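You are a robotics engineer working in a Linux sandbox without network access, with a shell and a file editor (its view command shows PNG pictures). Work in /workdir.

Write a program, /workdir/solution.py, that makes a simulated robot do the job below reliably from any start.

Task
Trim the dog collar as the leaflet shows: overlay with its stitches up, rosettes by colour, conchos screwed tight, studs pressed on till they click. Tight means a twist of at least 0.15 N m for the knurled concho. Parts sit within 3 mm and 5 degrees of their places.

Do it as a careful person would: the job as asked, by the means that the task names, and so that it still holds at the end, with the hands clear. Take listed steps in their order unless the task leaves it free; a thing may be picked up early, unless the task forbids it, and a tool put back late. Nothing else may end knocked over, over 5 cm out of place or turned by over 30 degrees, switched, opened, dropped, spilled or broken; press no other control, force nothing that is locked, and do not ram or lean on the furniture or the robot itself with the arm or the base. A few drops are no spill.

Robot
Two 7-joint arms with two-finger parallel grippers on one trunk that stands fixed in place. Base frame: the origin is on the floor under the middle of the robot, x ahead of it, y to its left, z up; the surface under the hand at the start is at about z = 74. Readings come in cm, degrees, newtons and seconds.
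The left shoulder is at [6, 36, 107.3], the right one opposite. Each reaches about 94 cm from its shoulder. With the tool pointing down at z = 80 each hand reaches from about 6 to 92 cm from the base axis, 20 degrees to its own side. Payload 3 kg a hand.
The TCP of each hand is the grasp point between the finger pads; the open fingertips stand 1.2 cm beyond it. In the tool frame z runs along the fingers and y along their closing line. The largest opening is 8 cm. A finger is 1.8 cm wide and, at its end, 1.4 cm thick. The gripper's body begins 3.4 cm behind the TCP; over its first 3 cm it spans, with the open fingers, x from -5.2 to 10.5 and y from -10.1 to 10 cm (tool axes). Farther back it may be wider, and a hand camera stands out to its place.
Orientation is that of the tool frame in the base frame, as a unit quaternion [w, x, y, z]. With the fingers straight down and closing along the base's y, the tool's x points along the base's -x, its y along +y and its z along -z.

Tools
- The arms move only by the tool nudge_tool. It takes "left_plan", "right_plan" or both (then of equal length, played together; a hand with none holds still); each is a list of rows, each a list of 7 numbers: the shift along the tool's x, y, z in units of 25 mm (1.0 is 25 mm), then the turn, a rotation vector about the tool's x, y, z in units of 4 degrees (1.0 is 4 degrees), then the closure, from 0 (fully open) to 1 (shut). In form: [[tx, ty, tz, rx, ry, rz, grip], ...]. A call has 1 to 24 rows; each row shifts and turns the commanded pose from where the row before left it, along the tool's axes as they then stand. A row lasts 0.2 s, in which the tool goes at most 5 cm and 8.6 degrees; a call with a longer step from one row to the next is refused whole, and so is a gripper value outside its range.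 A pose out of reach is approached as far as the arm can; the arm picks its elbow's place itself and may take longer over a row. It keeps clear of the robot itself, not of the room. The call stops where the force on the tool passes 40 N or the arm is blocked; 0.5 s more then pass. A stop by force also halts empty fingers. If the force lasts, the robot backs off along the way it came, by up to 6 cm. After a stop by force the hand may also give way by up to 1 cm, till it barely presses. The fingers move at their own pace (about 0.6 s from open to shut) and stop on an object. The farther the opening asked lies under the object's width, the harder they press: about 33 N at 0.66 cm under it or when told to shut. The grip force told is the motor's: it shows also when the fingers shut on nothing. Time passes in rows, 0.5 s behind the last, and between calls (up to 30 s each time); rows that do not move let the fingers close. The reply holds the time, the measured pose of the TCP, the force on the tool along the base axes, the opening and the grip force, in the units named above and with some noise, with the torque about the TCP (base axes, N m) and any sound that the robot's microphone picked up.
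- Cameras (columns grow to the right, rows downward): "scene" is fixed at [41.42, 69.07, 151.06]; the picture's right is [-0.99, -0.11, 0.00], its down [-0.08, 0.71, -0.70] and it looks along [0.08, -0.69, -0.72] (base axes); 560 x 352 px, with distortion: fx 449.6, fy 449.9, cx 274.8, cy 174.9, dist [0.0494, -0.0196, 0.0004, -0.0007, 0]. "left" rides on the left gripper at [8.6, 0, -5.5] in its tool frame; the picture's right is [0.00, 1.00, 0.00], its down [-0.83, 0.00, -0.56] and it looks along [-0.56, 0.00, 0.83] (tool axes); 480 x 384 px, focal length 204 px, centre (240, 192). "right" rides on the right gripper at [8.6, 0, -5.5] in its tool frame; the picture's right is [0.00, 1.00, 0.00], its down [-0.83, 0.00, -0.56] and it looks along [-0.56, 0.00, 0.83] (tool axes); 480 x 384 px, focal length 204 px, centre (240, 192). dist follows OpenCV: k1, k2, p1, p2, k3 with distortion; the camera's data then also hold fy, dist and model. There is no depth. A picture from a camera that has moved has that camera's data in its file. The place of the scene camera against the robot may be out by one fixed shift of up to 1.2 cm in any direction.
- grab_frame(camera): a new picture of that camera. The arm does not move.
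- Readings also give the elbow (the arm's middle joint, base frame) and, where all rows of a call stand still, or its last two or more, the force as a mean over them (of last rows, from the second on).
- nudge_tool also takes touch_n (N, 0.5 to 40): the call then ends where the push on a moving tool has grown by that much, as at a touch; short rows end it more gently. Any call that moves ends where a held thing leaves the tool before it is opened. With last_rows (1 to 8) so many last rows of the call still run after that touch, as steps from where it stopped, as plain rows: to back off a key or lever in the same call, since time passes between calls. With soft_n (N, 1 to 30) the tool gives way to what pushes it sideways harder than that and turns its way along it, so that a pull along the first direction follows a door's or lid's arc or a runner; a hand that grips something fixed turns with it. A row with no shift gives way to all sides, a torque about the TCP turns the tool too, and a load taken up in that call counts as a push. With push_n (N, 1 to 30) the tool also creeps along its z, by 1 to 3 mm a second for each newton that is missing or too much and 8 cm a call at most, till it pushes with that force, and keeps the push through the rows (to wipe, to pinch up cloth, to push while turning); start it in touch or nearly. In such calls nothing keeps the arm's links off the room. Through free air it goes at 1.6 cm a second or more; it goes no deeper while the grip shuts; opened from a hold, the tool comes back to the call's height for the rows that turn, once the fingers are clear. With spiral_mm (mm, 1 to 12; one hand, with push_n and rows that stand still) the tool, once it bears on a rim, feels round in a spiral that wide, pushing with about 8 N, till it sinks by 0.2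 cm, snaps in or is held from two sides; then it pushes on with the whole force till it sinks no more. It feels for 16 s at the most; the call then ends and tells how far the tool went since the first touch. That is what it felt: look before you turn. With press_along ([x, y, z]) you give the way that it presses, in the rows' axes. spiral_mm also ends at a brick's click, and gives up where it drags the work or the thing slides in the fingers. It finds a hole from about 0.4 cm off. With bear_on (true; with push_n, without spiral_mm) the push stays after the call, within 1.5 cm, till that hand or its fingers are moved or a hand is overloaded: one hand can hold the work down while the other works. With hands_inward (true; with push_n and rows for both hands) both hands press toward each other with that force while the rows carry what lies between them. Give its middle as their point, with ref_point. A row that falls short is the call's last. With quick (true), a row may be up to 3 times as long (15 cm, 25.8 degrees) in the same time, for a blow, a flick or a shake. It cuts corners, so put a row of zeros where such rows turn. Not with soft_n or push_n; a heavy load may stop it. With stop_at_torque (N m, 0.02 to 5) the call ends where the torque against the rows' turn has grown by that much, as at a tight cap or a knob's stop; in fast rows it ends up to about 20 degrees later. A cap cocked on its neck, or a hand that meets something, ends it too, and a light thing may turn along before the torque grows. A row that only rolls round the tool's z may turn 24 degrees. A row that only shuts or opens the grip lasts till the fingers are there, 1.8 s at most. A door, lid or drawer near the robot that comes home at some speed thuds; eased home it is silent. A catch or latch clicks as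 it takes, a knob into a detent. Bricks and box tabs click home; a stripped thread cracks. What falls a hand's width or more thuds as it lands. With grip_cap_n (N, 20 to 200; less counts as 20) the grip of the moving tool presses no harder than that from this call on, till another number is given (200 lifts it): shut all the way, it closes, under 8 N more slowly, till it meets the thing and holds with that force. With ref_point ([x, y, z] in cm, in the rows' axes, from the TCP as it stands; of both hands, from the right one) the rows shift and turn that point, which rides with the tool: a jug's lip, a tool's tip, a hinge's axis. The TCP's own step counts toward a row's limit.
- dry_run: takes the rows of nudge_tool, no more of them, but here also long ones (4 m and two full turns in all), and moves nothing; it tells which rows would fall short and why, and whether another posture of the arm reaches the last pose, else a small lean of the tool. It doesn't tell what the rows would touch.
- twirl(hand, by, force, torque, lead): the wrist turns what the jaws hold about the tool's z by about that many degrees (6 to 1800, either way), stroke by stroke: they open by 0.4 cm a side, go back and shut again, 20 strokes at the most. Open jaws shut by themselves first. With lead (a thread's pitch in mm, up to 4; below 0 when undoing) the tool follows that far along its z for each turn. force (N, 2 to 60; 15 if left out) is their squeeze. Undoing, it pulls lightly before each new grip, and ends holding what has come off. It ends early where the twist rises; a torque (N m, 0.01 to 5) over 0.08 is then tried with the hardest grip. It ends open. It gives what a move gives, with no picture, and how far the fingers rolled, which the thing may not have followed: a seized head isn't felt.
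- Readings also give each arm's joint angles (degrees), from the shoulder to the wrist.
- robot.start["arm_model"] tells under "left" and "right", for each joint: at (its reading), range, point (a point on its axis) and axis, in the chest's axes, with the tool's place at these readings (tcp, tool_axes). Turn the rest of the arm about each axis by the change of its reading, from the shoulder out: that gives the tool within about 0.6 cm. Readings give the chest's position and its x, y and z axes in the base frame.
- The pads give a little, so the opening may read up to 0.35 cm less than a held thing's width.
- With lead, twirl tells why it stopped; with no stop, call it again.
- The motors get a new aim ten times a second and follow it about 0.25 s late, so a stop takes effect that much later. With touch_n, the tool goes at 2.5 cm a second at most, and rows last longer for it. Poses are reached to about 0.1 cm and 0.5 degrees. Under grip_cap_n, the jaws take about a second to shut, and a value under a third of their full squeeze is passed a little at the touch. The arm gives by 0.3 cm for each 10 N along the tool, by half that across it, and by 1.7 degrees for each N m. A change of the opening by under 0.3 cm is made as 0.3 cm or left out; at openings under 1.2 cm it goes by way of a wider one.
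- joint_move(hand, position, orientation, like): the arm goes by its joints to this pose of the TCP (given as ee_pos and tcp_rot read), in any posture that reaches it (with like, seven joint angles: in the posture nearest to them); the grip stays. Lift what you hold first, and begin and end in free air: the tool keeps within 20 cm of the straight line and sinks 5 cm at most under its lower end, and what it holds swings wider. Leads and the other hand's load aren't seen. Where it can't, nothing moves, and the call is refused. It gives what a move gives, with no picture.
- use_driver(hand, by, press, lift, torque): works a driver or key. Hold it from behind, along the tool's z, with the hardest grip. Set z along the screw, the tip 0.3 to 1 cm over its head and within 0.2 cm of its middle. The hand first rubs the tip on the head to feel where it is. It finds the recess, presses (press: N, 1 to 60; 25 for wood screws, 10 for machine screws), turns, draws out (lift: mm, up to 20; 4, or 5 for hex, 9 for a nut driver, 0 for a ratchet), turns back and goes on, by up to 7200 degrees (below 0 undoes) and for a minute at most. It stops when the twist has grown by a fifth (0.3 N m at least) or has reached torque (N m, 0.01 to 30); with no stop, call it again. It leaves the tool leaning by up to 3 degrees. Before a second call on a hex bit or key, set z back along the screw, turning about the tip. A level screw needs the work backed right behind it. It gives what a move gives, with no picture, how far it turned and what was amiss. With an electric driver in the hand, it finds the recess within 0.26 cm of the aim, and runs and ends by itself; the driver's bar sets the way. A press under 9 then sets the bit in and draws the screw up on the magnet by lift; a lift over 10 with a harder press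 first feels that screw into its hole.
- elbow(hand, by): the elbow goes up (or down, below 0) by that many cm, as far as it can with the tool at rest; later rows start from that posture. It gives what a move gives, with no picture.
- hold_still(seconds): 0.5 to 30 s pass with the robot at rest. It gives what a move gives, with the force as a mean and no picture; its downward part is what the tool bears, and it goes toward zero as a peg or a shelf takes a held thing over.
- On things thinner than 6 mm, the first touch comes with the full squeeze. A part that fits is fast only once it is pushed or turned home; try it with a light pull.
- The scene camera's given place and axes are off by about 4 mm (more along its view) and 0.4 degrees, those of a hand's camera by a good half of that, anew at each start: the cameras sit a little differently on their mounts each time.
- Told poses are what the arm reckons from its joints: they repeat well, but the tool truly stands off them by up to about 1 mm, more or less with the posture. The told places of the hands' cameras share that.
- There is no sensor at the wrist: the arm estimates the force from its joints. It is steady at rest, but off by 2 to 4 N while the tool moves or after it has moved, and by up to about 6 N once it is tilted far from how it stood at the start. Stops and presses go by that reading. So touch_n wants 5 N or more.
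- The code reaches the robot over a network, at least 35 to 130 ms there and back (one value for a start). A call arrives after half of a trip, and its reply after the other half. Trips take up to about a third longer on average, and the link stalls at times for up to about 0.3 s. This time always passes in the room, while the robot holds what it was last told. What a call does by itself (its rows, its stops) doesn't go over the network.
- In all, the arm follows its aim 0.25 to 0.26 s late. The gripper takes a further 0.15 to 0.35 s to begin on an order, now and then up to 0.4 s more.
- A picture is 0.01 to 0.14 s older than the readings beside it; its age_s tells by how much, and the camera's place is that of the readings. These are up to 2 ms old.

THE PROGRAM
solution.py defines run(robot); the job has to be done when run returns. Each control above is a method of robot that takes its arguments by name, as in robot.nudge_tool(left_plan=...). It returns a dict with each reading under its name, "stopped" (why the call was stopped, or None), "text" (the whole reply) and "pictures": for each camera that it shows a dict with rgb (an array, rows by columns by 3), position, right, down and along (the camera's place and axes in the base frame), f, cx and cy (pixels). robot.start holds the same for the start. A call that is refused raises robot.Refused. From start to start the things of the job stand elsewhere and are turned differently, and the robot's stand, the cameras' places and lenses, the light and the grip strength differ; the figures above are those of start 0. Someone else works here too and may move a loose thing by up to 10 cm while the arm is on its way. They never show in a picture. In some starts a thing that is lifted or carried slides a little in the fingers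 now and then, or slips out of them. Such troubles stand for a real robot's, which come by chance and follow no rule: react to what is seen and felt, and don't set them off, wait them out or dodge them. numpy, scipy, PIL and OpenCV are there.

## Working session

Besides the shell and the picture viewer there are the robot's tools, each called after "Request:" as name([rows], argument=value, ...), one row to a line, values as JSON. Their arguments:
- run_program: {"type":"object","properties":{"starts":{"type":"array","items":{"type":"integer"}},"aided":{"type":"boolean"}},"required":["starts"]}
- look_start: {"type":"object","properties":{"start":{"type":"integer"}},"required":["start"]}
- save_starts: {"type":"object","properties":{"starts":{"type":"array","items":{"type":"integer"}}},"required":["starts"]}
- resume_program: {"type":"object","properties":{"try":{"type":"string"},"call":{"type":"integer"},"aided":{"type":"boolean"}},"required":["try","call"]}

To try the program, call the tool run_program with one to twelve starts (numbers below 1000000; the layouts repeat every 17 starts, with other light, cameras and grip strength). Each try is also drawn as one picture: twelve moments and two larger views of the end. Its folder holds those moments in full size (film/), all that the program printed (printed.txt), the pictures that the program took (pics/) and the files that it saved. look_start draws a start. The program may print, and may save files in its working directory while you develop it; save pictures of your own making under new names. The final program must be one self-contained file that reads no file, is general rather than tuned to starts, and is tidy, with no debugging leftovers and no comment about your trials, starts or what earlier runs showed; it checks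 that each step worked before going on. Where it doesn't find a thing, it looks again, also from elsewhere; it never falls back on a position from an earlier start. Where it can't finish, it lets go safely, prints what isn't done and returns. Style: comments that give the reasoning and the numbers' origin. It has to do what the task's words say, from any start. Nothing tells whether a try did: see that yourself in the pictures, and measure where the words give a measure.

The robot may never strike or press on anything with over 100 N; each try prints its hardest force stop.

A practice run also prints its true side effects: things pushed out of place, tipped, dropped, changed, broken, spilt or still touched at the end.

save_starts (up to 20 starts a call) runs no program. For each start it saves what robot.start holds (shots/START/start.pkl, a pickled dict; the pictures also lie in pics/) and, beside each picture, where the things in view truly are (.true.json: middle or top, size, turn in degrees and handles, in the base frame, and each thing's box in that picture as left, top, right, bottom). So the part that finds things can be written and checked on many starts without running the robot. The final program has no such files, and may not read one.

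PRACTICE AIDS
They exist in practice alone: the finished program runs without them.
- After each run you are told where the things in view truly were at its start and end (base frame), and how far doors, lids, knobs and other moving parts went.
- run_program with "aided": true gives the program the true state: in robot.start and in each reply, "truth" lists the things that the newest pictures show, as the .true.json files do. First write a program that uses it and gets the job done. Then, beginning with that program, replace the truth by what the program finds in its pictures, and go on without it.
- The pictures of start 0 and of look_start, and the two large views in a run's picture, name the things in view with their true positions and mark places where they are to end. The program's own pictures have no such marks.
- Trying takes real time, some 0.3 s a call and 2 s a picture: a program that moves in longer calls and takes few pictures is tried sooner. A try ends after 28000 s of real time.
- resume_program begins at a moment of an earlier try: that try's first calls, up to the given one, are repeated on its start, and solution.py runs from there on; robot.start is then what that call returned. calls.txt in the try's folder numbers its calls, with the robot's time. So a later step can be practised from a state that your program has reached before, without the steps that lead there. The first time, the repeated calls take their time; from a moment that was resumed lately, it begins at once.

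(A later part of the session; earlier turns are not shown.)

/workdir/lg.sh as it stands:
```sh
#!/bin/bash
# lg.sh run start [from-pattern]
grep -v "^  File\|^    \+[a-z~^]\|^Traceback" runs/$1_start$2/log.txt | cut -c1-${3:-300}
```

```bash
cd /workdir; ls runs; ./lg.sh 014 5 260
```

```text
002_start0
003_start0
004_start0
004_start1
004_start2
004_start3
004_start4
004_start5
004_start6
004_start7
004_start8
005_start10
005_start11
005_start12
005_start13
005_start14
005_start15
005_start16
005_start9
006_start13
007_start13
008_start13
009_start13
010_start0
010_start12
010_start15
010_start18
010_start2
010_start31
010_start5
010_start8
011_start13
012_start0
012_start13
012_start2
012_start5
013_start0
013_start13
013_start2
013_start5
014_start102
014_start104
014_start114
014_start5
#10 t10 39:45 l loose cre(7,-22)1.6 red(7,-14)1.3 tea(7,7)1.2 red(7,15)1.1 tea(7,23)1.0 stu(-9,-12)1.0 stu(-7,-8)0.9 stu(-7,-18)0.8 con(-6,11)0.5
#15 t16 39:53 l loose red(8,15)1.0 tea(8,23)0.9 tea(8,6)0.9 con(-17,11)1.0 stu(-19,-6)0.6 stu(-8,-12)0.6 con(-10,16)0.5 stu(-7,-8)0.5 con(-6,11)0.5 con(-6,30)0.4 con(-20,17)0.3 con(10,6)0.2 cre(7,-22)1.6 red(7,-14)1.3 stu(-7,-18)0.8
#42 t48 40:35 l cal [-0.01 -0.2   0.45 -0.35 -0.09  0.13] mid -0.01 [52.02  1.47 75.89] yaw 0.06
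#49 t58 40:49 r loose cre(7,-22)1.4 red(7,-14)0.9 stu(-19,-16)0.9 con(-17,11)0.8 stu(-13,-17)0.7 con(-11,15)0.7 stu(-19,-5)0.7 stu(-7,-18)0.6 stu(-7,-8)0.6 stu(-9,-12)0.6 con(-6,10)0.4 con(10,-14)0.3 red(8,15)1.0 tea(8,23)0.9 tea(8,6)0.9 con(-6,30)0.4 con(-20,
#76 t89 41:36 r cal [ 0.02  0.17  0.37 -0.08  0.09 -0.08] mid -0.02 [52.03  1.58 75.88] yaw -0.01
#80 t94 41:43 r colours ['teal rosette', 'red rosette', 'cream rosette', 'red rosette', 'teal rosette']
#108 t123 42:25 r thread True sunk 1.21 of 1.10 res [-0.05 -0.02 -0.05] [0.01 0.04 0.24] F [-0.1, 0.6, 1.3]
#112 t126 42:30 r overlay [ 0.03  0.06 -0.01] TRUE overlay  d=[-0.03  0.02 -0.03] tilt 0 yaw -90.0
#118 t131 42:37 r inspect teal rosette [59.03  7.53 76.38] tilt 0 hd 0 [0.66 0.62] TRUE teal lea d=[-0.03 -0.03  0.03] tilt 0 yaw -90.0
#129 t141 42:48 r pick [ 0.08 -0.    0.84] [ 0.  0. -1.] yaw 150 w 3.39 23.8
#134 t145 42:55 r held [-0.2 -0.   0. ] 0.64 tilt 5 w 3.39 TRUE teal lea d=[-0.05  0.04  0.09] tilt 2 yaw -151.0
#138 t152 43:04 r thread True sunk 1.07 of 0.95 res [-0.01 -0.03 -0.01] [-0.08 -0.08 -0.11] F [0.4, -0.3, 1.5]
#142 t155 43:08 r sat 4 [0.06 0.   0.02] 0.55 collar [ 0.03 -0.06  0.02] TRUE teal lea d=[-0.05 -0.02 -0.  ] tilt 0 yaw -151.0
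#151 t166 43:21 l inspect red rosette [58.98 15.58 76.44] tilt 0 hd 0 [0.64 0.87] TRUE red leat d=[ 0.02 -0.08 -0.04] tilt 0 yaw -90.0
#162 t177 43:31 l pick [0.03 0.   0.91] [-0. -0. -1.] yaw -90 w 3.51 23.7
#167 t180 43:37 l held [-0.3  0.   0. ] 0.55 tilt 5 w 3.51 TRUE red leat d=[-0.   -0.16 -0.01] tilt 0 yaw -90.0
   #172 nudge_tool t192 [51.91, 7.97, 77.19] F [1.4, 0.2, 1.0] w 3.51 ['the left tool went since the first touch: [-0.11, 0.25, -0.93]', 'stopped in row 3 (left hand): it sank and bears again, or is held from two sides; the commanded pose is now the measured o
#172 t192 44:08 l thread True sunk 1.17 of 0.95 res [-0.06 -0.03 -0.02] [-0.08  0.08 -0.12] F [1.4, 0.2, 1.0]
#176 t195 44:13 l sat 2 [-0.12  0.   -0.04] 0.39 collar [ 0.01 -0.03  0.02] TRUE red leat d=[-0.12  0.06 -0.  ] tilt 0 yaw -90.0
#185 t206 44:24 r inspect cream rosette [ 59.09 -20.42  76.34] tilt 0 hd 0 [0.7  0.78] TRUE cream le d=[-0.09 -0.08  0.06] tilt 0 yaw -90.0
#195 t215 44:33 r pick [-0.05 -0.    1.03] [ 0. -0. -1.] yaw 90 w 3.51 23.7
#200 t219 44:38 r held [-0.06  0.1   0.  ] 0.16 tilt 5 w 3.51 TRUE cream le d=[-0.05 -0.02 -0.01] tilt 1 yaw -90.0
#204 t226 44:45 r thread True sunk 1.04 of 0.95 res [ 0.07  0.02 -0.  ] [0.   0.32 0.  ] F [-0.7, -0.4, 1.9]
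#208 t229 44:51 r sat 0 [ 0.03  0.   -0.04] 0.76 collar [-0.04 -0.04  0.03] TRUE cream le d=[ 0.01 -0.04 -0.01] tilt 0 yaw -90.0
#214 t234 44:57 r inspect red rosette [ 59.05 -12.33  76.3 ] tilt 0 hd 0 [0.64 0.68] TRUE red leat d=[-0.05 -0.17  0.11] tilt 0 yaw -90.0
#225 t244 45:10 r pick [ 0.06 -0.    0.85] [-0.  0. -1.] yaw 150 w 3.39 23.9
#230 t248 45:17 r held [-0.14  0.    0.  ] 0.61 tilt 0 w 3.39 TRUE red leat d=[-0.09 -0.09  0.1 ] tilt 1 yaw -151.0
#234 t255 45:28 r thread True sunk 1.16 of 0.95 res [ 0.    0.04 -0.04] [0.  0.  0.1] F [-0.2, -0.9, 1.2]
#238 t258 45:31 r sat -2 [ 0.12  0.   -0.16] 0.47 collar [-0.02 -0.01  0.02] TRUE red leat d=[-0.01 -0.17  0.  ] tilt 0 yaw -150.0
#247 t268 45:43 l inspect teal rosette [59.07 23.5  76.24] tilt 0 hd 0 [0.63 0.85] TRUE teal lea d=[-0.07 -0.    0.16] tilt 0 yaw -90.0
#258 t278 45:54 l pick [0.08 0.   1.12] [-0.  0. -1.] yaw -90 w 3.51 23.8
#263 t282 46:02 l held [-0.14  0.02  0.  ] 0.59 tilt 5 w 3.51 TRUE teal lea d=[ 0.   -0.03  0.04] tilt 1 yaw -90.0
#267 t289 46:13 l thread True sunk 1.11 of 0.95 res [ 0.    0.02 -0.06] [-0.    0.16  0.12] F [0.8, 0.3, 3.0]
#271 t292 46:21 l sat -4 [ 0.06  0.   -0.08] 0.54 collar [-0.03  0.    0.03] TRUE teal lea d=[ 0.09  0.03 -0.03] tilt 0 yaw -90.0
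#277 t296 46:27 l inspect concho [46.3  11.5  76.09] tilt 0 hd 0 [0.93 0.61] TRUE knurled  d=[0.   0.   0.01] tilt 0 yaw 54.0
#288 t308 46:39 l pick [-0.02 -0.    0.72] [ 0.  0. -1.] yaw -14 w 2.17 23.9
#293 t313 46:47 l held [-0.54 -0.    0.  ] 0.18 tilt 30 w 2.17 TRUE knurled  d=[ 0.02 -0.04  0.06] tilt 1 yaw -22.0
#297 t318 46:58 l thread True sunk 0.33 of 0.30 res [ 0.01 -0.04  0.01] [ 0.24 -0.41  0.09] F [0.1, 0.0, 2.8]
   #298 twirl t380 [51.96, -11.34, 78.04] F [0.0, 0.6, 0.4] w 3.48 ['fingers rolled: 1080.0', 'strokes: 7']
   #299 twirl t407 [51.98, -11.37, 78.0] F [1.6, 0.9, 0.3] w 3.48 ['fingers rolled: 360.0', 'strokes: 3']
   #300 twirl t427 [51.96, -11.41, 78.05] F [0.2, 0.0, -1.0] w 3.48 ['fingers rolled: 2.0', 'strokes: 2', 'stopped: the twist at the wrist rose to the torque asked for']
#304 t430 52:17 l sat -4 [0.   0.   0.04] 0.68 collar [-0.02  0.02 -0.01] TRUE knurled  d=[-0.01  0.01  0.07] tilt 0 yaw -30.0
#310 t435 52:23 l inspect concho [41.48 16.59 76.09] tilt 0 hd 0 [0.85 0.68] TRUE knurled  d=[0.02 0.01 0.01] tilt 0 yaw 86.0
#321 t446 52:37 l pick [ 0.04 -0.    0.69] [ 0.01  0.   -1.  ] yaw -90 w 2.32 24.2
#326 t450 52:46 l held [-0.3  -0.02  0.  ] -0.03 tilt 40 w 2.32 TRUE knurled  d=[-0.03  0.04  0.01] tilt 1 yaw 86.0
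#330 t456 52:59 l thread True sunk 0.32 of 0.30 res [ 0.03 -0.04 -0.04] [-0.16 -0.    0.21] F [0.2, 0.3, 3.4]
#335 t460 53:09 l sat -2 [0.  0.  0.3] 0.59 collar [-0.03  0.05  0.03] TRUE knurled  d=[0.01 0.08 0.33] tilt 0 yaw 86.0
#341 t464 53:15 l inspect concho [34.88 12.09 76.09] tilt 0 hd 0 [0.95 0.76] TRUE knurled  d=[0.02 0.01 0.01] tilt 0 yaw 78.0
#352 t474 53:26 l pick [0.03 0.   0.73] [ 0.  0. -1.] yaw -90 w 2.26 24.4
#357 t477 53:34 l held [0. 0. 0.] 0.20 tilt 0 w 2.26 TRUE knurled  d=[-0.02  0.02 -0.01] tilt 0 yaw 77.0
#361 t483 53:48 l thread True sunk 0.32 of 0.30 res [ 0.02  0.02 -0.02] [ 0.08 -0.41  0.17] F [1.0, 0.0, -0.3]
#366 t487 53:58 l sat 0 [0.   0.   0.34] 0.41 collar [-0.04  0.04  0.  ] TRUE knurled  d=[-0.07  0.09  0.36] tilt 0 yaw 69.0
#372 t493 54:05 l inspect concho [45.67 30.98 76.09] tilt 0 hd 0 [1.04 0.63] TRUE knurled  d=[0.03 0.02 0.01] tilt 0 yaw -113.0
#383 t503 54:18 l pick [-0.04  0.    0.73] [-0.  0. -1.] yaw -45 w 2.17 23.9
#388 t507 54:27 l held [-0.36  0.1   0.  ] 0.10 tilt 35 w 2.17 TRUE knurled  d=[ 0.01 -0.06  0.  ] tilt 0 yaw -158.0
#392 t513 54:41 l thread True sunk 0.32 of 0.30 res [ 0.01 -0.05 -0.07] [-0.   -0.16 -0.02] F [-0.7, 1.7, 0.2]
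#397 t518 54:51 l sat 2 [0.06 0.   0.42] 0.67 collar [-0.05  0.02  0.02] TRUE knurled  d=[0.04 0.02 0.34] tilt 0 yaw -158.0
#402 t524 54:58 l loose stu(-19,-5)0.7 stu(-7,-8)0.6 stu(-9,-12)0.5 con(-19,16)0.4 con(11,11)0.3 con(-17,35)0.3 stu(-20,-16)0.9 stu(-13,-18)0.7 stu(-7,-18)0.6 con(10,-14)0.3 con(10,6)0.2
#409 t533 55:09 l inspect concho [33.13 17.86 74.95] tilt 110 hd 1 [0.54 0.56] TRUE knurled  d=[-0.63  0.04  0.25] tilt 52 yaw 79.0
#421 t545 55:22 l pick [ 0.7  -0.    1.06] [1.   0.   0.07] yaw -179 w 2.15 23.8
#430 t559 55:47 l put_down [37.56 18.   77.02] pitch 52
#438 t566 55:57 l inspect concho [39.02 18.05 76.09] tilt 180 hd -180 [1.59 0.66] TRUE knurled  d=[-0.02  0.05  0.01] tilt 180 yaw -63.0
#450 t578 56:11 l pick [ 0.11 -0.    1.1 ] [0.47 0.   0.88] yaw -90 w 2.17 24.1
#458 t590 56:35 l put_down [37.54 17.87 76.51] pitch 52
#466 t597 56:44 l inspect concho [38.17 17.81 76.48] tilt 91 hd 1 [0.57 0.29] TRUE knurled  d=[-0.37  0.09  0.02] tilt 90 yaw 92.0
#478 t610 56:59 l pick [0.16 0.   0.76] [ 0.89  0.   -0.46] yaw -179 w 2.17 24.1
#487 t626 57:34 l put_down [37.47 18.05 76.53] pitch 52
#495 t634 57:43 l loose con(-14,17)1.5 stu(-19,-6)0.7 stu(-7,-8)0.5 stu(-9,-12)0.5 stu(12,11)0.3 con(-17,35)0.3 stu(-20,-16)0.9 stu(-13,-18)0.7 stu(-7,-18)0.6 con(10,-14)0.3 con(10,6)0.2
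#500 t639 57:49 l loose stu(-13,-18)0.7 stu(-7,-18)0.7 stu(-9,-13)0.7 stu(-19,-6)0.7 stu(-19,-16)0.6 stu(-7,-8)0.5 stu(12,-11)0.3 con(-14,17)1.5 stu(12,11)0.3 con(-17,35)0.3 con(10,-14)0.3 con(10,6)0.2
#505 t644 57:56 l loose stu(-9,-13)0.9 stu(-7,-18)0.9 stu(-7,-8)0.9 stu(11,-11)0.3 stu(-13,-18)0.7 stu(-19,-6)0.7 stu(-19,-16)0.6 con(-14,17)1.5 con(-17,35)0.3
#510 t649 58:02 l loose con(-14,17)1.0 stu(-9,-13)0.9 stu(-7,-18)0.9 stu(-7,-8)0.9 stu(11,-11)0.3 stu(-13,-18)0.7 stu(-19,-6)0.7 stu(-19,-16)0.6
#515 t655 58:10 l loose stu(-13,-18)0.7 stu(-19,-16)0.7 stu(-19,-7)0.6 stu(-7,-8)0.5 stu(-7,-18)0.5 stu(-9,-13)0.5 con(-14,17)1.0 stu(11,-11)0.3
#520 t660 58:16 l loose con(-14,17)0.9 stu(-19,-16)0.6 stu(-7,-8)0.6 stu(-7,-18)0.6 stu(-13,-18)0.6 stu(-9,-13)0.6 stu(-19,-6)0.5 stu(11,-11)0.2
#525 t668 58:23 l loose con(-14,17)0.9 stu(-19,-16)0.6 stu(-7,-8)0.6 stu(-7,-18)0.6 stu(-13,-18)0.6 stu(-9,-13)0.6 stu(-19,-6)0.5 stu(11,-11)0.2
#530 t673 58:29 l loose stu(-7,-18)1.0 stu(-9,-13)1.0 stu(-7,-8)1.0 con(-14,17)0.9 stu(-19,-16)0.6 stu(-13,-18)0.6 stu(-19,-6)0.5
#536 t679 58:36 l inspect concho [37.82 18.02 76.09] tilt 180 hd -180 [1.72 0.76] TRUE knurled  d=[-0.02 -0.02  0.01] tilt 180 yaw -158.0
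#548 t691 58:48 l pick [0.06 0.   1.08] [0.47 0.   0.88] yaw -90 w 2.17 23.7
#556 t704 59:08 l put_down [37.63 18.01 76.51] pitch 52
#564 t711 59:15 l loose stu(-19,-6)0.7 stu(-7,-8)0.6 stu(-9,-12)0.5 con(-14,17)0.4 stu(12,11)0.3 con(-17,35)0.2 stu(-7,-18)1.0 stu(-19,-16)0.6 stu(-13,-18)0.6
#569 t716 59:22 l loose stu(-13,-18)0.8 stu(-7,-18)0.7 stu(-19,-6)0.7 stu(-19,-16)0.6 stu(-9,-13)0.6 stu(-7,-8)0.5 con(11,-11)0.3 con(-14,17)0.4 stu(12,11)0.3 con(-17,35)0.2
#574 t721 59:28 l loose stu(-7,-8)1.0 stu(-9,-13)1.0 stu(-7,-18)0.9 stu(12,-11)0.3 stu(-13,-18)0.8 stu(-19,-6)0.7 stu(-19,-16)0.6 con(-14,17)0.4 con(-17,35)0.2
#579 t727 59:35 l loose con(-14,16)0.4 stu(-7,-8)1.0 stu(-9,-13)1.0 stu(-7,-18)0.9 stu(12,-11)0.3 stu(-13,-18)0.8 stu(-19,-6)0.7 stu(-19,-16)0.6
#584 t733 59:42 l loose stu(-19,-7)0.7 stu(-13,-18)0.7 stu(-19,-16)0.6 stu(-9,-13)0.6 stu(-7,-18)0.6 stu(-7,-8)0.5 con(-14,16)0.4 stu(12,-11)0.3
#589 t738 59:49 l loose stu(-7,-8)0.6 stu(-12,-18)0.6 stu(-19,-16)0.6 stu(-19,-6)0.5 stu(-9,-13)0.5 stu(-7,-18)0.5 stu(11,-11)0.3 con(-14,17)0.2
#594 t744 59:54 l loose stu(-7,-8)0.6 stu(-12,-18)0.6 stu(-19,-16)0.6 stu(-19,-6)0.5 stu(-9,-13)0.5 stu(-7,-18)0.5 stu(11,-11)0.3 con(-14,17)0.2
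#599 t750 00:01 l loose stu(-7,-18)1.0 stu(-9,-13)1.0 stu(-7,-8)0.9 stu(-12,-18)0.6 stu(-19,-16)0.6 stu(-19,-6)0.5 con(-14,17)0.2
#605 t757 00:08 l inspect concho [37.87 17.92 76.53] tilt 92 hd -179 [0.59 0.47] TRUE knurled  d=[-0.07  0.08 -0.03] tilt 90 yaw -89.0
#617 t772 00:23 l pick [0.21 0.   0.71] [ 0.9  -0.   -0.44] yaw 1 w 2.17 23.9
#625 t784 00:48 l put_down [39.04 18.05 76.6 ] pitch 52
#633 t792 00:56 l loose stu(-19,-6)0.7 con(-13,17)0.6 stu(-9,-12)0.6 stu(-7,-8)0.5 con(11,11)0.3 con(-17,35)0.2 stu(-7,-18)1.0 stu(-12,-18)0.6 stu(-19,-16)0.6
#638 t798 01:04 l loose stu(-13,-18)0.8 stu(-19,-6)0.7 stu(-19,-16)0.6 stu(-7,-18)0.6 stu(-9,-13)0.5 stu(-7,-8)0.5 con(11,-11)0.3 con(-13,17)0.6 con(11,11)0.3 con(-17,35)0.2
#643 t803 01:09 l loose stu(-7,-18)0.9 stu(-9,-13)0.9 stu(-7,-8)0.9 stu(12,-11)0.3 stu(-13,-18)0.8 stu(-19,-6)0.7 stu(-19,-16)0.6 con(-13,17)0.6 con(-17,35)0.2
#648 t809 01:16 l loose con(-13,17)0.6 stu(-7,-18)0.9 stu(-9,-13)0.9 stu(-7,-8)0.9 stu(12,-11)0.3 stu(-13,-18)0.8 stu(-19,-6)0.7 stu(-19,-16)0.6
#653 t815 01:23 l loose stu(-13,-18)0.8 stu(-19,-7)0.7 stu(-19,-16)0.7 stu(-9,-13)0.5 stu(-7,-18)0.5 stu(-7,-8)0.4 con(-13,17)0.6 stu(12,-11)0.3
#658 t820 01:30 l loose stu(-19,-16)0.6 stu(-7,-18)0.6 con(-13,16)0.6 stu(-19,-6)0.5 stu(-7,-8)0.5 stu(-13,-18)0.5 stu(-9,-13)0.5 stu(11,-11)0.2
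#663 t825 01:35 l loose stu(-19,-16)0.6 stu(-7,-18)0.6 con(-13,16)0.6 stu(-19,-6)0.5 stu(-7,-8)0.5 stu(-13,-18)0.5 stu(-9,-13)0.5 stu(11,-11)0.2
#668 t830 01:41 l loose stu(-7,-18)1.0 stu(-9,-13)1.0 stu(-7,-8)0.8 stu(-19,-16)0.6 con(-13,16)0.6 stu(-19,-6)0.5 stu(-13,-18)0.5
#674 t837 01:49 l inspect concho [39.15 18.   76.09] tilt 0 hd 0 [1.15 0.79] TRUE knurled  d=[ 0.05 -0.    0.01] tilt 0 yaw -112.0
#685 t847 02:00 l pick [-0.04 -0.    0.63] [ 0. -0. -1.] yaw -90 w 2.17 23.7
#690 t850 02:08 l held [-0.8  0.  -0. ] 0.01 tilt 35 w 2.17 TRUE knurled  d=[ 0.03  0.04 -0.06] tilt 1 yaw -113.0
#694 t856 02:20 l thread True sunk 0.30 of 0.30 res [-0.01  0.02 -0.02] [-0.41 -0.08 -0.31] F [1.0, 0.7, 0.7]
#699 t860 02:28 l sat 4 [0.   0.   0.34] 0.66 collar [ 0.01 -0.05  0.02] TRUE knurled  d=[-0.02  0.08  0.34] tilt 0 yaw -113.0
#705 t864 02:35 l inspect stud [45.03 -6.51 76.04] tilt 0 hd 0 [1.64 1.21] TRUE brass st d=[-0.03  0.01 -0.04] tilt 0 yaw 90.0
#716 t874 02:47 l pick [0.02 0.   0.81] [ 0.01  0.   -1.  ] yaw -90 w 1.19 23.6
#721 t878 02:54 l held [-0.    0.02  0.  ] 1.30 tilt 5 w 1.19 TRUE brass st d=[ 0.04  0.05 -0.02] tilt 1 yaw 90.0
#725 t884 03:07 l thread True sunk 0.41 of 0.40 res [ 0.02 -0.02 -0.06] [ 0.08 -0.08 -0.04] F [0.7, 0.1, 1.1]
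   #728 nudge_tool t886 [52.02, 17.41, 77.59] F [-3.3, 5.0, 16.4] w 1.19 ['heard: snap']
#732 t890 03:24 l sat 5 [ 0.    0.   -0.02] 0.95 collar [-0.01 -0.12  0.01] TRUE brass st d=[-0.04  0.15 -0.01] tilt 0 yaw 91.0
#739 t895 03:33 l inspect stud [ 43.41 -11.31  76.04] tilt 0 hd 0 [1.68 1.24] TRUE brass st d=[-0.01  0.01 -0.04] tilt 0 yaw 9.0
#750 t905 03:43 l pick [ 0.06 -0.    0.73] [-0.  0. -1.] yaw -90 w 1.19 23.9
#755 t909 03:49 l held [-0.12  0.06 -0.  ] 0.43 tilt 5 w 1.19 TRUE brass st d=[ 0.02 -0.03  0.02] tilt 0 yaw 9.0
#759 t915 04:00 l thread True sunk 0.43 of 0.40 res [0.02 0.01 0.08] [0.32 0.16 0.17] F [0.5, 0.7, 2.0]
Once more: the stud doesn't click.
#773 t930 04:45 l put_down [43.5  10.45 75.89] pitch 0
#781 t939 04:54 l loose stu(-9,9)0.9 stu(-7,-18)1.0 stu(-19,-16)0.6 stu(-19,-6)0.5 stu(-13,-18)0.5
#787 t945 05:02 l inspect stud [43.49 10.52 76.04] tilt 0 hd 0 [1.58 1.16] TRUE brass st d=[ 0.01 -0.02 -0.04] tilt 0 yaw 9.0
#798 t955 05:12 l pick [-0.05 -0.    0.82] [ 0.01 -0.   -1.  ] yaw -90 w 1.19 23.7
#803 t959 05:17 l held [-0.1  -0.04  0.  ] 0.57 tilt 5 w 1.19 TRUE brass st d=[ 0.02 -0.02 -0.  ] tilt 0 yaw 11.0
#807 t964 05:27 l thread True sunk 0.44 of 0.40 res [ 0.03 -0.05 -0.03] [0.24 0.08 0.34] F [-0.5, 1.6, 5.4]
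   #810 nudge_tool t966 [52.02, 11.05, 77.59] F [-2.3, 3.2, 18.6] w 1.16 ['heard: snap']
#814 t970 05:43 l sat 3 [0.03 0.   0.  ] 0.89 collar [ 0.   -0.09  0.01] TRUE brass st d=[-0.02  0.13 -0.  ] tilt 0 yaw 20.0
#821 t976 05:49 l inspect stud [ 45.01 -16.54  76.04] tilt 0 hd 0 [1.61 1.34] TRUE brass st d=[-0.01  0.04 -0.04] tilt 0 yaw 90.0
#832 t985 06:00 l pick [0.1  0.   0.74] [ 0.01  0.   -1.  ] yaw -90 w 1.22 23.9
#837 t989 06:07 l held [-0.08  0.    0.  ] 1.13 tilt 5 w 1.22 TRUE brass st d=[-0.02  0.   -0.07] tilt 0 yaw 89.0
#841 t995 06:21 l thread True sunk 0.39 of 0.40 res [-0.01 -0.03 -0.  ] [-0.16 -0.49 -0.02] F [0.8, 0.8, 1.2]
   #844 nudge_tool t997 [52.02, 4.52, 77.57] F [0.7, 3.6, 13.9] w 1.22 ['heard: snap']
#848 t1001 06:38 l sat 1 [0.   0.   0.04] 0.94 collar [-0.   -0.06  0.03] TRUE brass st d=[-0.01  0.1  -0.02] tilt 0 yaw 90.0
#855 t1006 06:45 l inspect stud [ 39.5  -16.54  76.04] tilt 0 hd 0 [1.73 1.37] TRUE brass st d=[ 0.    0.04 -0.04] tilt 0 yaw 90.0
#866 t1016 06:56 l pick [ 0.03 -0.    0.79] [ 0.  0. -1.] yaw -90 w 1.19 24.1
#871 t1020 07:03 l held [ 0.9  -0.04  0.  ] -0.16 tilt 40 w 1.13 TRUE brass st d=[ 0.01 -0.01 -0.02] tilt 0 yaw 63.0
#875 t1026 07:15 l thread True sunk 0.42 of 0.40 res [-0.14  0.04  0.04] [ 0.    0.16 -0.23] F [-0.7, -1.9, 4.1]
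   #878 nudge_tool t1028 [52.05, -1.82, 77.6] F [-3.0, 1.8, 17.4] w 1.13 ['heard: snap']
#882 t1031 07:36 l sat -1 [0.   0.   0.02] 0.91 collar [ 0.01 -0.05  0.03] TRUE brass st d=[-0.02  0.09 -0.02] tilt 0 yaw 66.0
#889 t1038 07:44 l inspect stud [32.81 -4.65 74.64] tilt 0 hd 0 [1.15 0.47] TRUE brass st d=[-0.01  0.05 -0.04] tilt 0 yaw -70.0
Once more: the stud is gone from its place.
#903 t1054 07:59 l loose stu(-19,-16)0.8 stu(-19,-6)0.7
#910 t1063 08:07 l inspect stud [32.83 -4.64 74.64] tilt 0 hd 0 [1.25 0.55] TRUE brass st d=[-0.03  0.04 -0.04] tilt 0 yaw -70.0
Once more: the stud is gone from its place.
#924 t1081 08:24 l loose stu(-19,-16)0.7 stu(-19,-6)0.6
#931 t1090 08:35 l inspect stud [ 32.84 -14.67  74.64] tilt 0 hd 0 [1.15 0.45] TRUE brass st d=[-0.04  0.07 -0.04] tilt 0 yaw -30.0
Once more: the stud is gone from its place.
#946 t1107 08:53 l loose stu(-19,-16)0.6 stu(-20,-6)0.6
#953 t1117 09:03 l inspect stud [ 32.85 -14.65  74.64] tilt 0 hd 0 [1.13 0.38] TRUE brass st d=[-0.05  0.05 -0.04] tilt 0 yaw -30.0
Once more: the stud is gone from its place.
#967 t1132 09:19 l loose stu(-19,-16)0.8 stu(-19,-6)0.7
#972 t1137 09:24 l loose stu(-19,-6)0.7 stu(-19,-16)0.6 con(12,-11)0.3
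#977 t1142 09:30 l loose stu(-19,-6)0.7 con(-17,35)0.2 stu(12,11)0.2 stu(-19,-16)0.6 con(12,-11)0.3
#982 t1147 09:36 l loose stu(-19,-6)0.7 con(-17,35)0.2 stu(-19,-16)0.6
#987 t1153 09:41 l loose stu(-19,-6)0.7 stu(-19,-16)0.6
#992 t1160 09:48 l loose stu(-19,-16)0.8 stu(-19,-7)0.7
#997 t1165 09:54 l loose stu(-19,-16)0.6 stu(-19,-6)0.6 stu(11,-11)0.2
#1002 t1170 10:00 l loose stu(-19,-16)0.6 stu(-19,-6)0.6 stu(11,-11)0.2
#1007 t1176 10:06 l loose stu(-19,-16)0.6 stu(-19,-6)0.6
#1014 t1186 10:14 l inspect stud [32.85 -4.65 74.64] tilt 0 hd 0 [1.18 0.46] TRUE brass st d=[-0.05  0.05 -0.04] tilt 0 yaw -70.0
Once more: the stud is gone from its place.
#1029 t1202 10:30 l loose stu(-19,-16)0.7 stu(-19,-6)0.6
#1034 t1207 10:35 l loose stu(-19,-6)0.7 stu(-19,-16)0.7 stu(12,-11)0.3
#1039 t1212 10:42 l loose stu(-19,-6)0.7 con(-17,35)0.3 con(11,11)0.3 stu(-19,-16)0.7 stu(12,-11)0.3
#1044 t1217 10:48 l loose stu(11,-11)0.3 stu(-19,-6)0.7 con(-17,35)0.3 stu(-19,-16)0.7
#1049 t1223 10:55 l loose stu(11,-11)0.3 stu(-19,-6)0.7 stu(-19,-16)0.7
#1054 t1229 11:01 l loose stu(-19,-16)0.8 stu(-19,-7)0.6 stu(11,-11)0.3
#1059 t1234 11:08 l loose stu(-19,-16)0.6 stu(-19,-6)0.6 stu(11,-11)0.3 stu(11,11)0.2
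#1064 t1240 11:14 l loose stu(-19,-16)0.6 stu(-19,-6)0.6 stu(11,-11)0.3
#1069 t1246 11:20 l loose stu(-19,-16)0.6 stu(-19,-6)0.6
#1076 t1255 11:28 l inspect stud [32.84 -4.64 74.64] tilt 0 hd 0 [1.17 0.43] TRUE brass st d=[-0.04  0.04 -0.04] tilt 0 yaw -70.0
Once more: the stud is gone from its place.
#1091 t1272 11:42 l loose stu(-19,-6)0.7 stu(-19,-16)0.7 stu(-19,-35)0.2
#1096 t1276 11:47 l loose stu(-19,-6)0.7 stu(-19,-16)0.6 con(12,-11)0.3 stu(-19,-35)0.2
#1101 t1281 11:52 l loose stu(-19,-6)0.8 stu(12,11)0.3 con(-17,35)0.2 stu(-19,-16)0.6 con(12,-11)0.3 stu(-19,-35)0.2
#1106 t1286 11:58 l loose stu(12,-11)0.2 stu(-19,-6)0.8 con(-17,35)0.2 stu(-19,-16)0.6 stu(-19,-35)0.2
#1111 t1292 12:04 l loose stu(12,-11)0.2 stu(-19,-6)0.8 stu(-19,-16)0.6 stu(-19,-35)0.2
#1116 t1298 12:12 l loose stu(-19,-7)0.7 stu(-19,-16)0.7 stu(12,-11)0.2
#1121 t1304 12:19 l loose stu(-19,-16)0.7 stu(-19,-6)0.5 stu(11,-11)0.3
#1126 t1310 12:25 l loose stu(-19,-16)0.7 stu(-19,-6)0.5 stu(11,-11)0.3
#1131 t1315 12:32 l loose stu(-19,-16)0.7 stu(-19,-6)0.5
Once more: no stud lies where one was seen.
#1146 t1336 12:55 l loose stu(-19,-16)0.6 stu(-19,-6)0.6
#1151 t1340 13:00 l loose stu(-19,-6)0.7 stu(-19,-16)0.6 stu(12,-11)0.3
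#1156 t1345 13:06 l loose stu(-19,-6)0.7 con(-17,35)0.2 con(11,11)0.2 stu(-19,-16)0.6 stu(12,-11)0.3
#1161 t1350 13:12 l loose stu(12,-11)0.3 stu(-19,-6)0.7 con(-17,35)0.2 stu(-19,-16)0.6
#1166 t1356 13:19 l loose stu(12,-11)0.3 stu(-19,-6)0.7 stu(-19,-16)0.6
#1171 t1362 13:25 l loose stu(-19,-16)0.9 stu(-19,-7)0.7 stu(12,-11)0.3
#1176 t1368 13:32 l loose stu(-19,-16)0.7 stu(-19,-6)0.6 stu(11,-11)0.3
#1181 t1373 13:38 l loose stu(-19,-16)0.7 stu(-19,-6)0.6 stu(11,-11)0.3
#1186 t1379 13:46 l loose stu(-19,-16)0.7 stu(-19,-6)0.6
#1193 t1389 13:55 l inspect stud [ 32.83 -14.65  74.64] tilt 0 hd 0 [1.22 0.54] TRUE brass st d=[-0.03  0.05 -0.04] tilt 0 yaw -30.0
Once more: the stud is gone from its place.
#1208 t1405 14:11 l loose stu(-19,-6)0.7 stu(-19,-16)0.7
#1213 t1409 14:18 l loose stu(-19,-6)0.7 stu(-19,-16)0.6 con(11,-11)0.3
#1218 t1415 14:24 l loose stu(-19,-6)0.7 con(11,11)0.2 con(-17,35)0.2 stu(-19,-16)0.6 con(11,-11)0.3
#1223 t1420 14:29 l loose stu(-19,-6)0.7 con(-17,35)0.2 stu(-19,-16)0.6
#1228 t1426 14:35 l loose stu(-19,-6)0.7 stu(-19,-16)0.6
#1233 t1433 14:42 l loose stu(-19,-16)0.8 stu(-19,-6)0.6
#1238 t1438 14:48 l loose stu(-19,-16)0.6 stu(-19,-6)0.6 stu(11,-11)0.2
#1243 t1444 14:53 l loose stu(12,11)0.2 stu(-19,-16)0.6 stu(-19,-6)0.6 stu(11,-11)0.2
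#1248 t1451 15:00 l loose stu(12,11)0.2 stu(-19,-16)0.6 stu(-19,-6)0.6
Once more: no stud lies where one was seen.
#1261 t1465 15:13 l loose stu(12,-11)0.3 stu(12,11)0.2 stu(-19,-16)0.6 stu(-19,-6)0.6
#1266 t1470 15:19 l loose stu(-19,-16)0.7 stu(-19,-6)0.7 stu(12,-11)0.2 stu(12,11)0.2
#1271 t1477 15:24 l loose stu(-19,-5)0.7 con(-17,35)0.3 con(11,11)0.2 stu(-19,-16)0.7 stu(12,-11)0.2
#1276 t1482 15:30 l loose stu(12,-11)0.2 stu(-19,-5)0.7 con(-17,35)0.3 stu(-19,-16)0.7
#1281 t1488 15:36 l loose stu(12,-11)0.2 stu(-19,-5)0.7 stu(-19,-16)0.7
#1286 t1496 15:43 l loose stu(-19,-16)0.9 stu(-19,-7)0.6 stu(12,-11)0.2
#1291 t1501 15:49 l loose stu(-19,-16)0.6 stu(-19,-6)0.5 stu(11,-11)0.3
#1296 t1506 15:55 l loose stu(-19,-16)0.6 stu(-19,-6)0.5 stu(11,-11)0.3
#1301 t1512 16:00 l loose stu(-19,-16)0.6 stu(-19,-6)0.5
#1308 t1522 16:09 l inspect stud [32.82 -4.66 74.64] tilt 0 hd 0 [1.19 0.39] TRUE brass st d=[-0.02  0.06 -0.04] tilt 0 yaw -70.0
Once more: the stud is gone from its place.
#1322 t1538 16:24 l loose stu(-19,-16)0.7 stu(-19,-6)0.6 stu(-19,-35)0.2
<run_path>.Stuck: the stud is gone from its place
```

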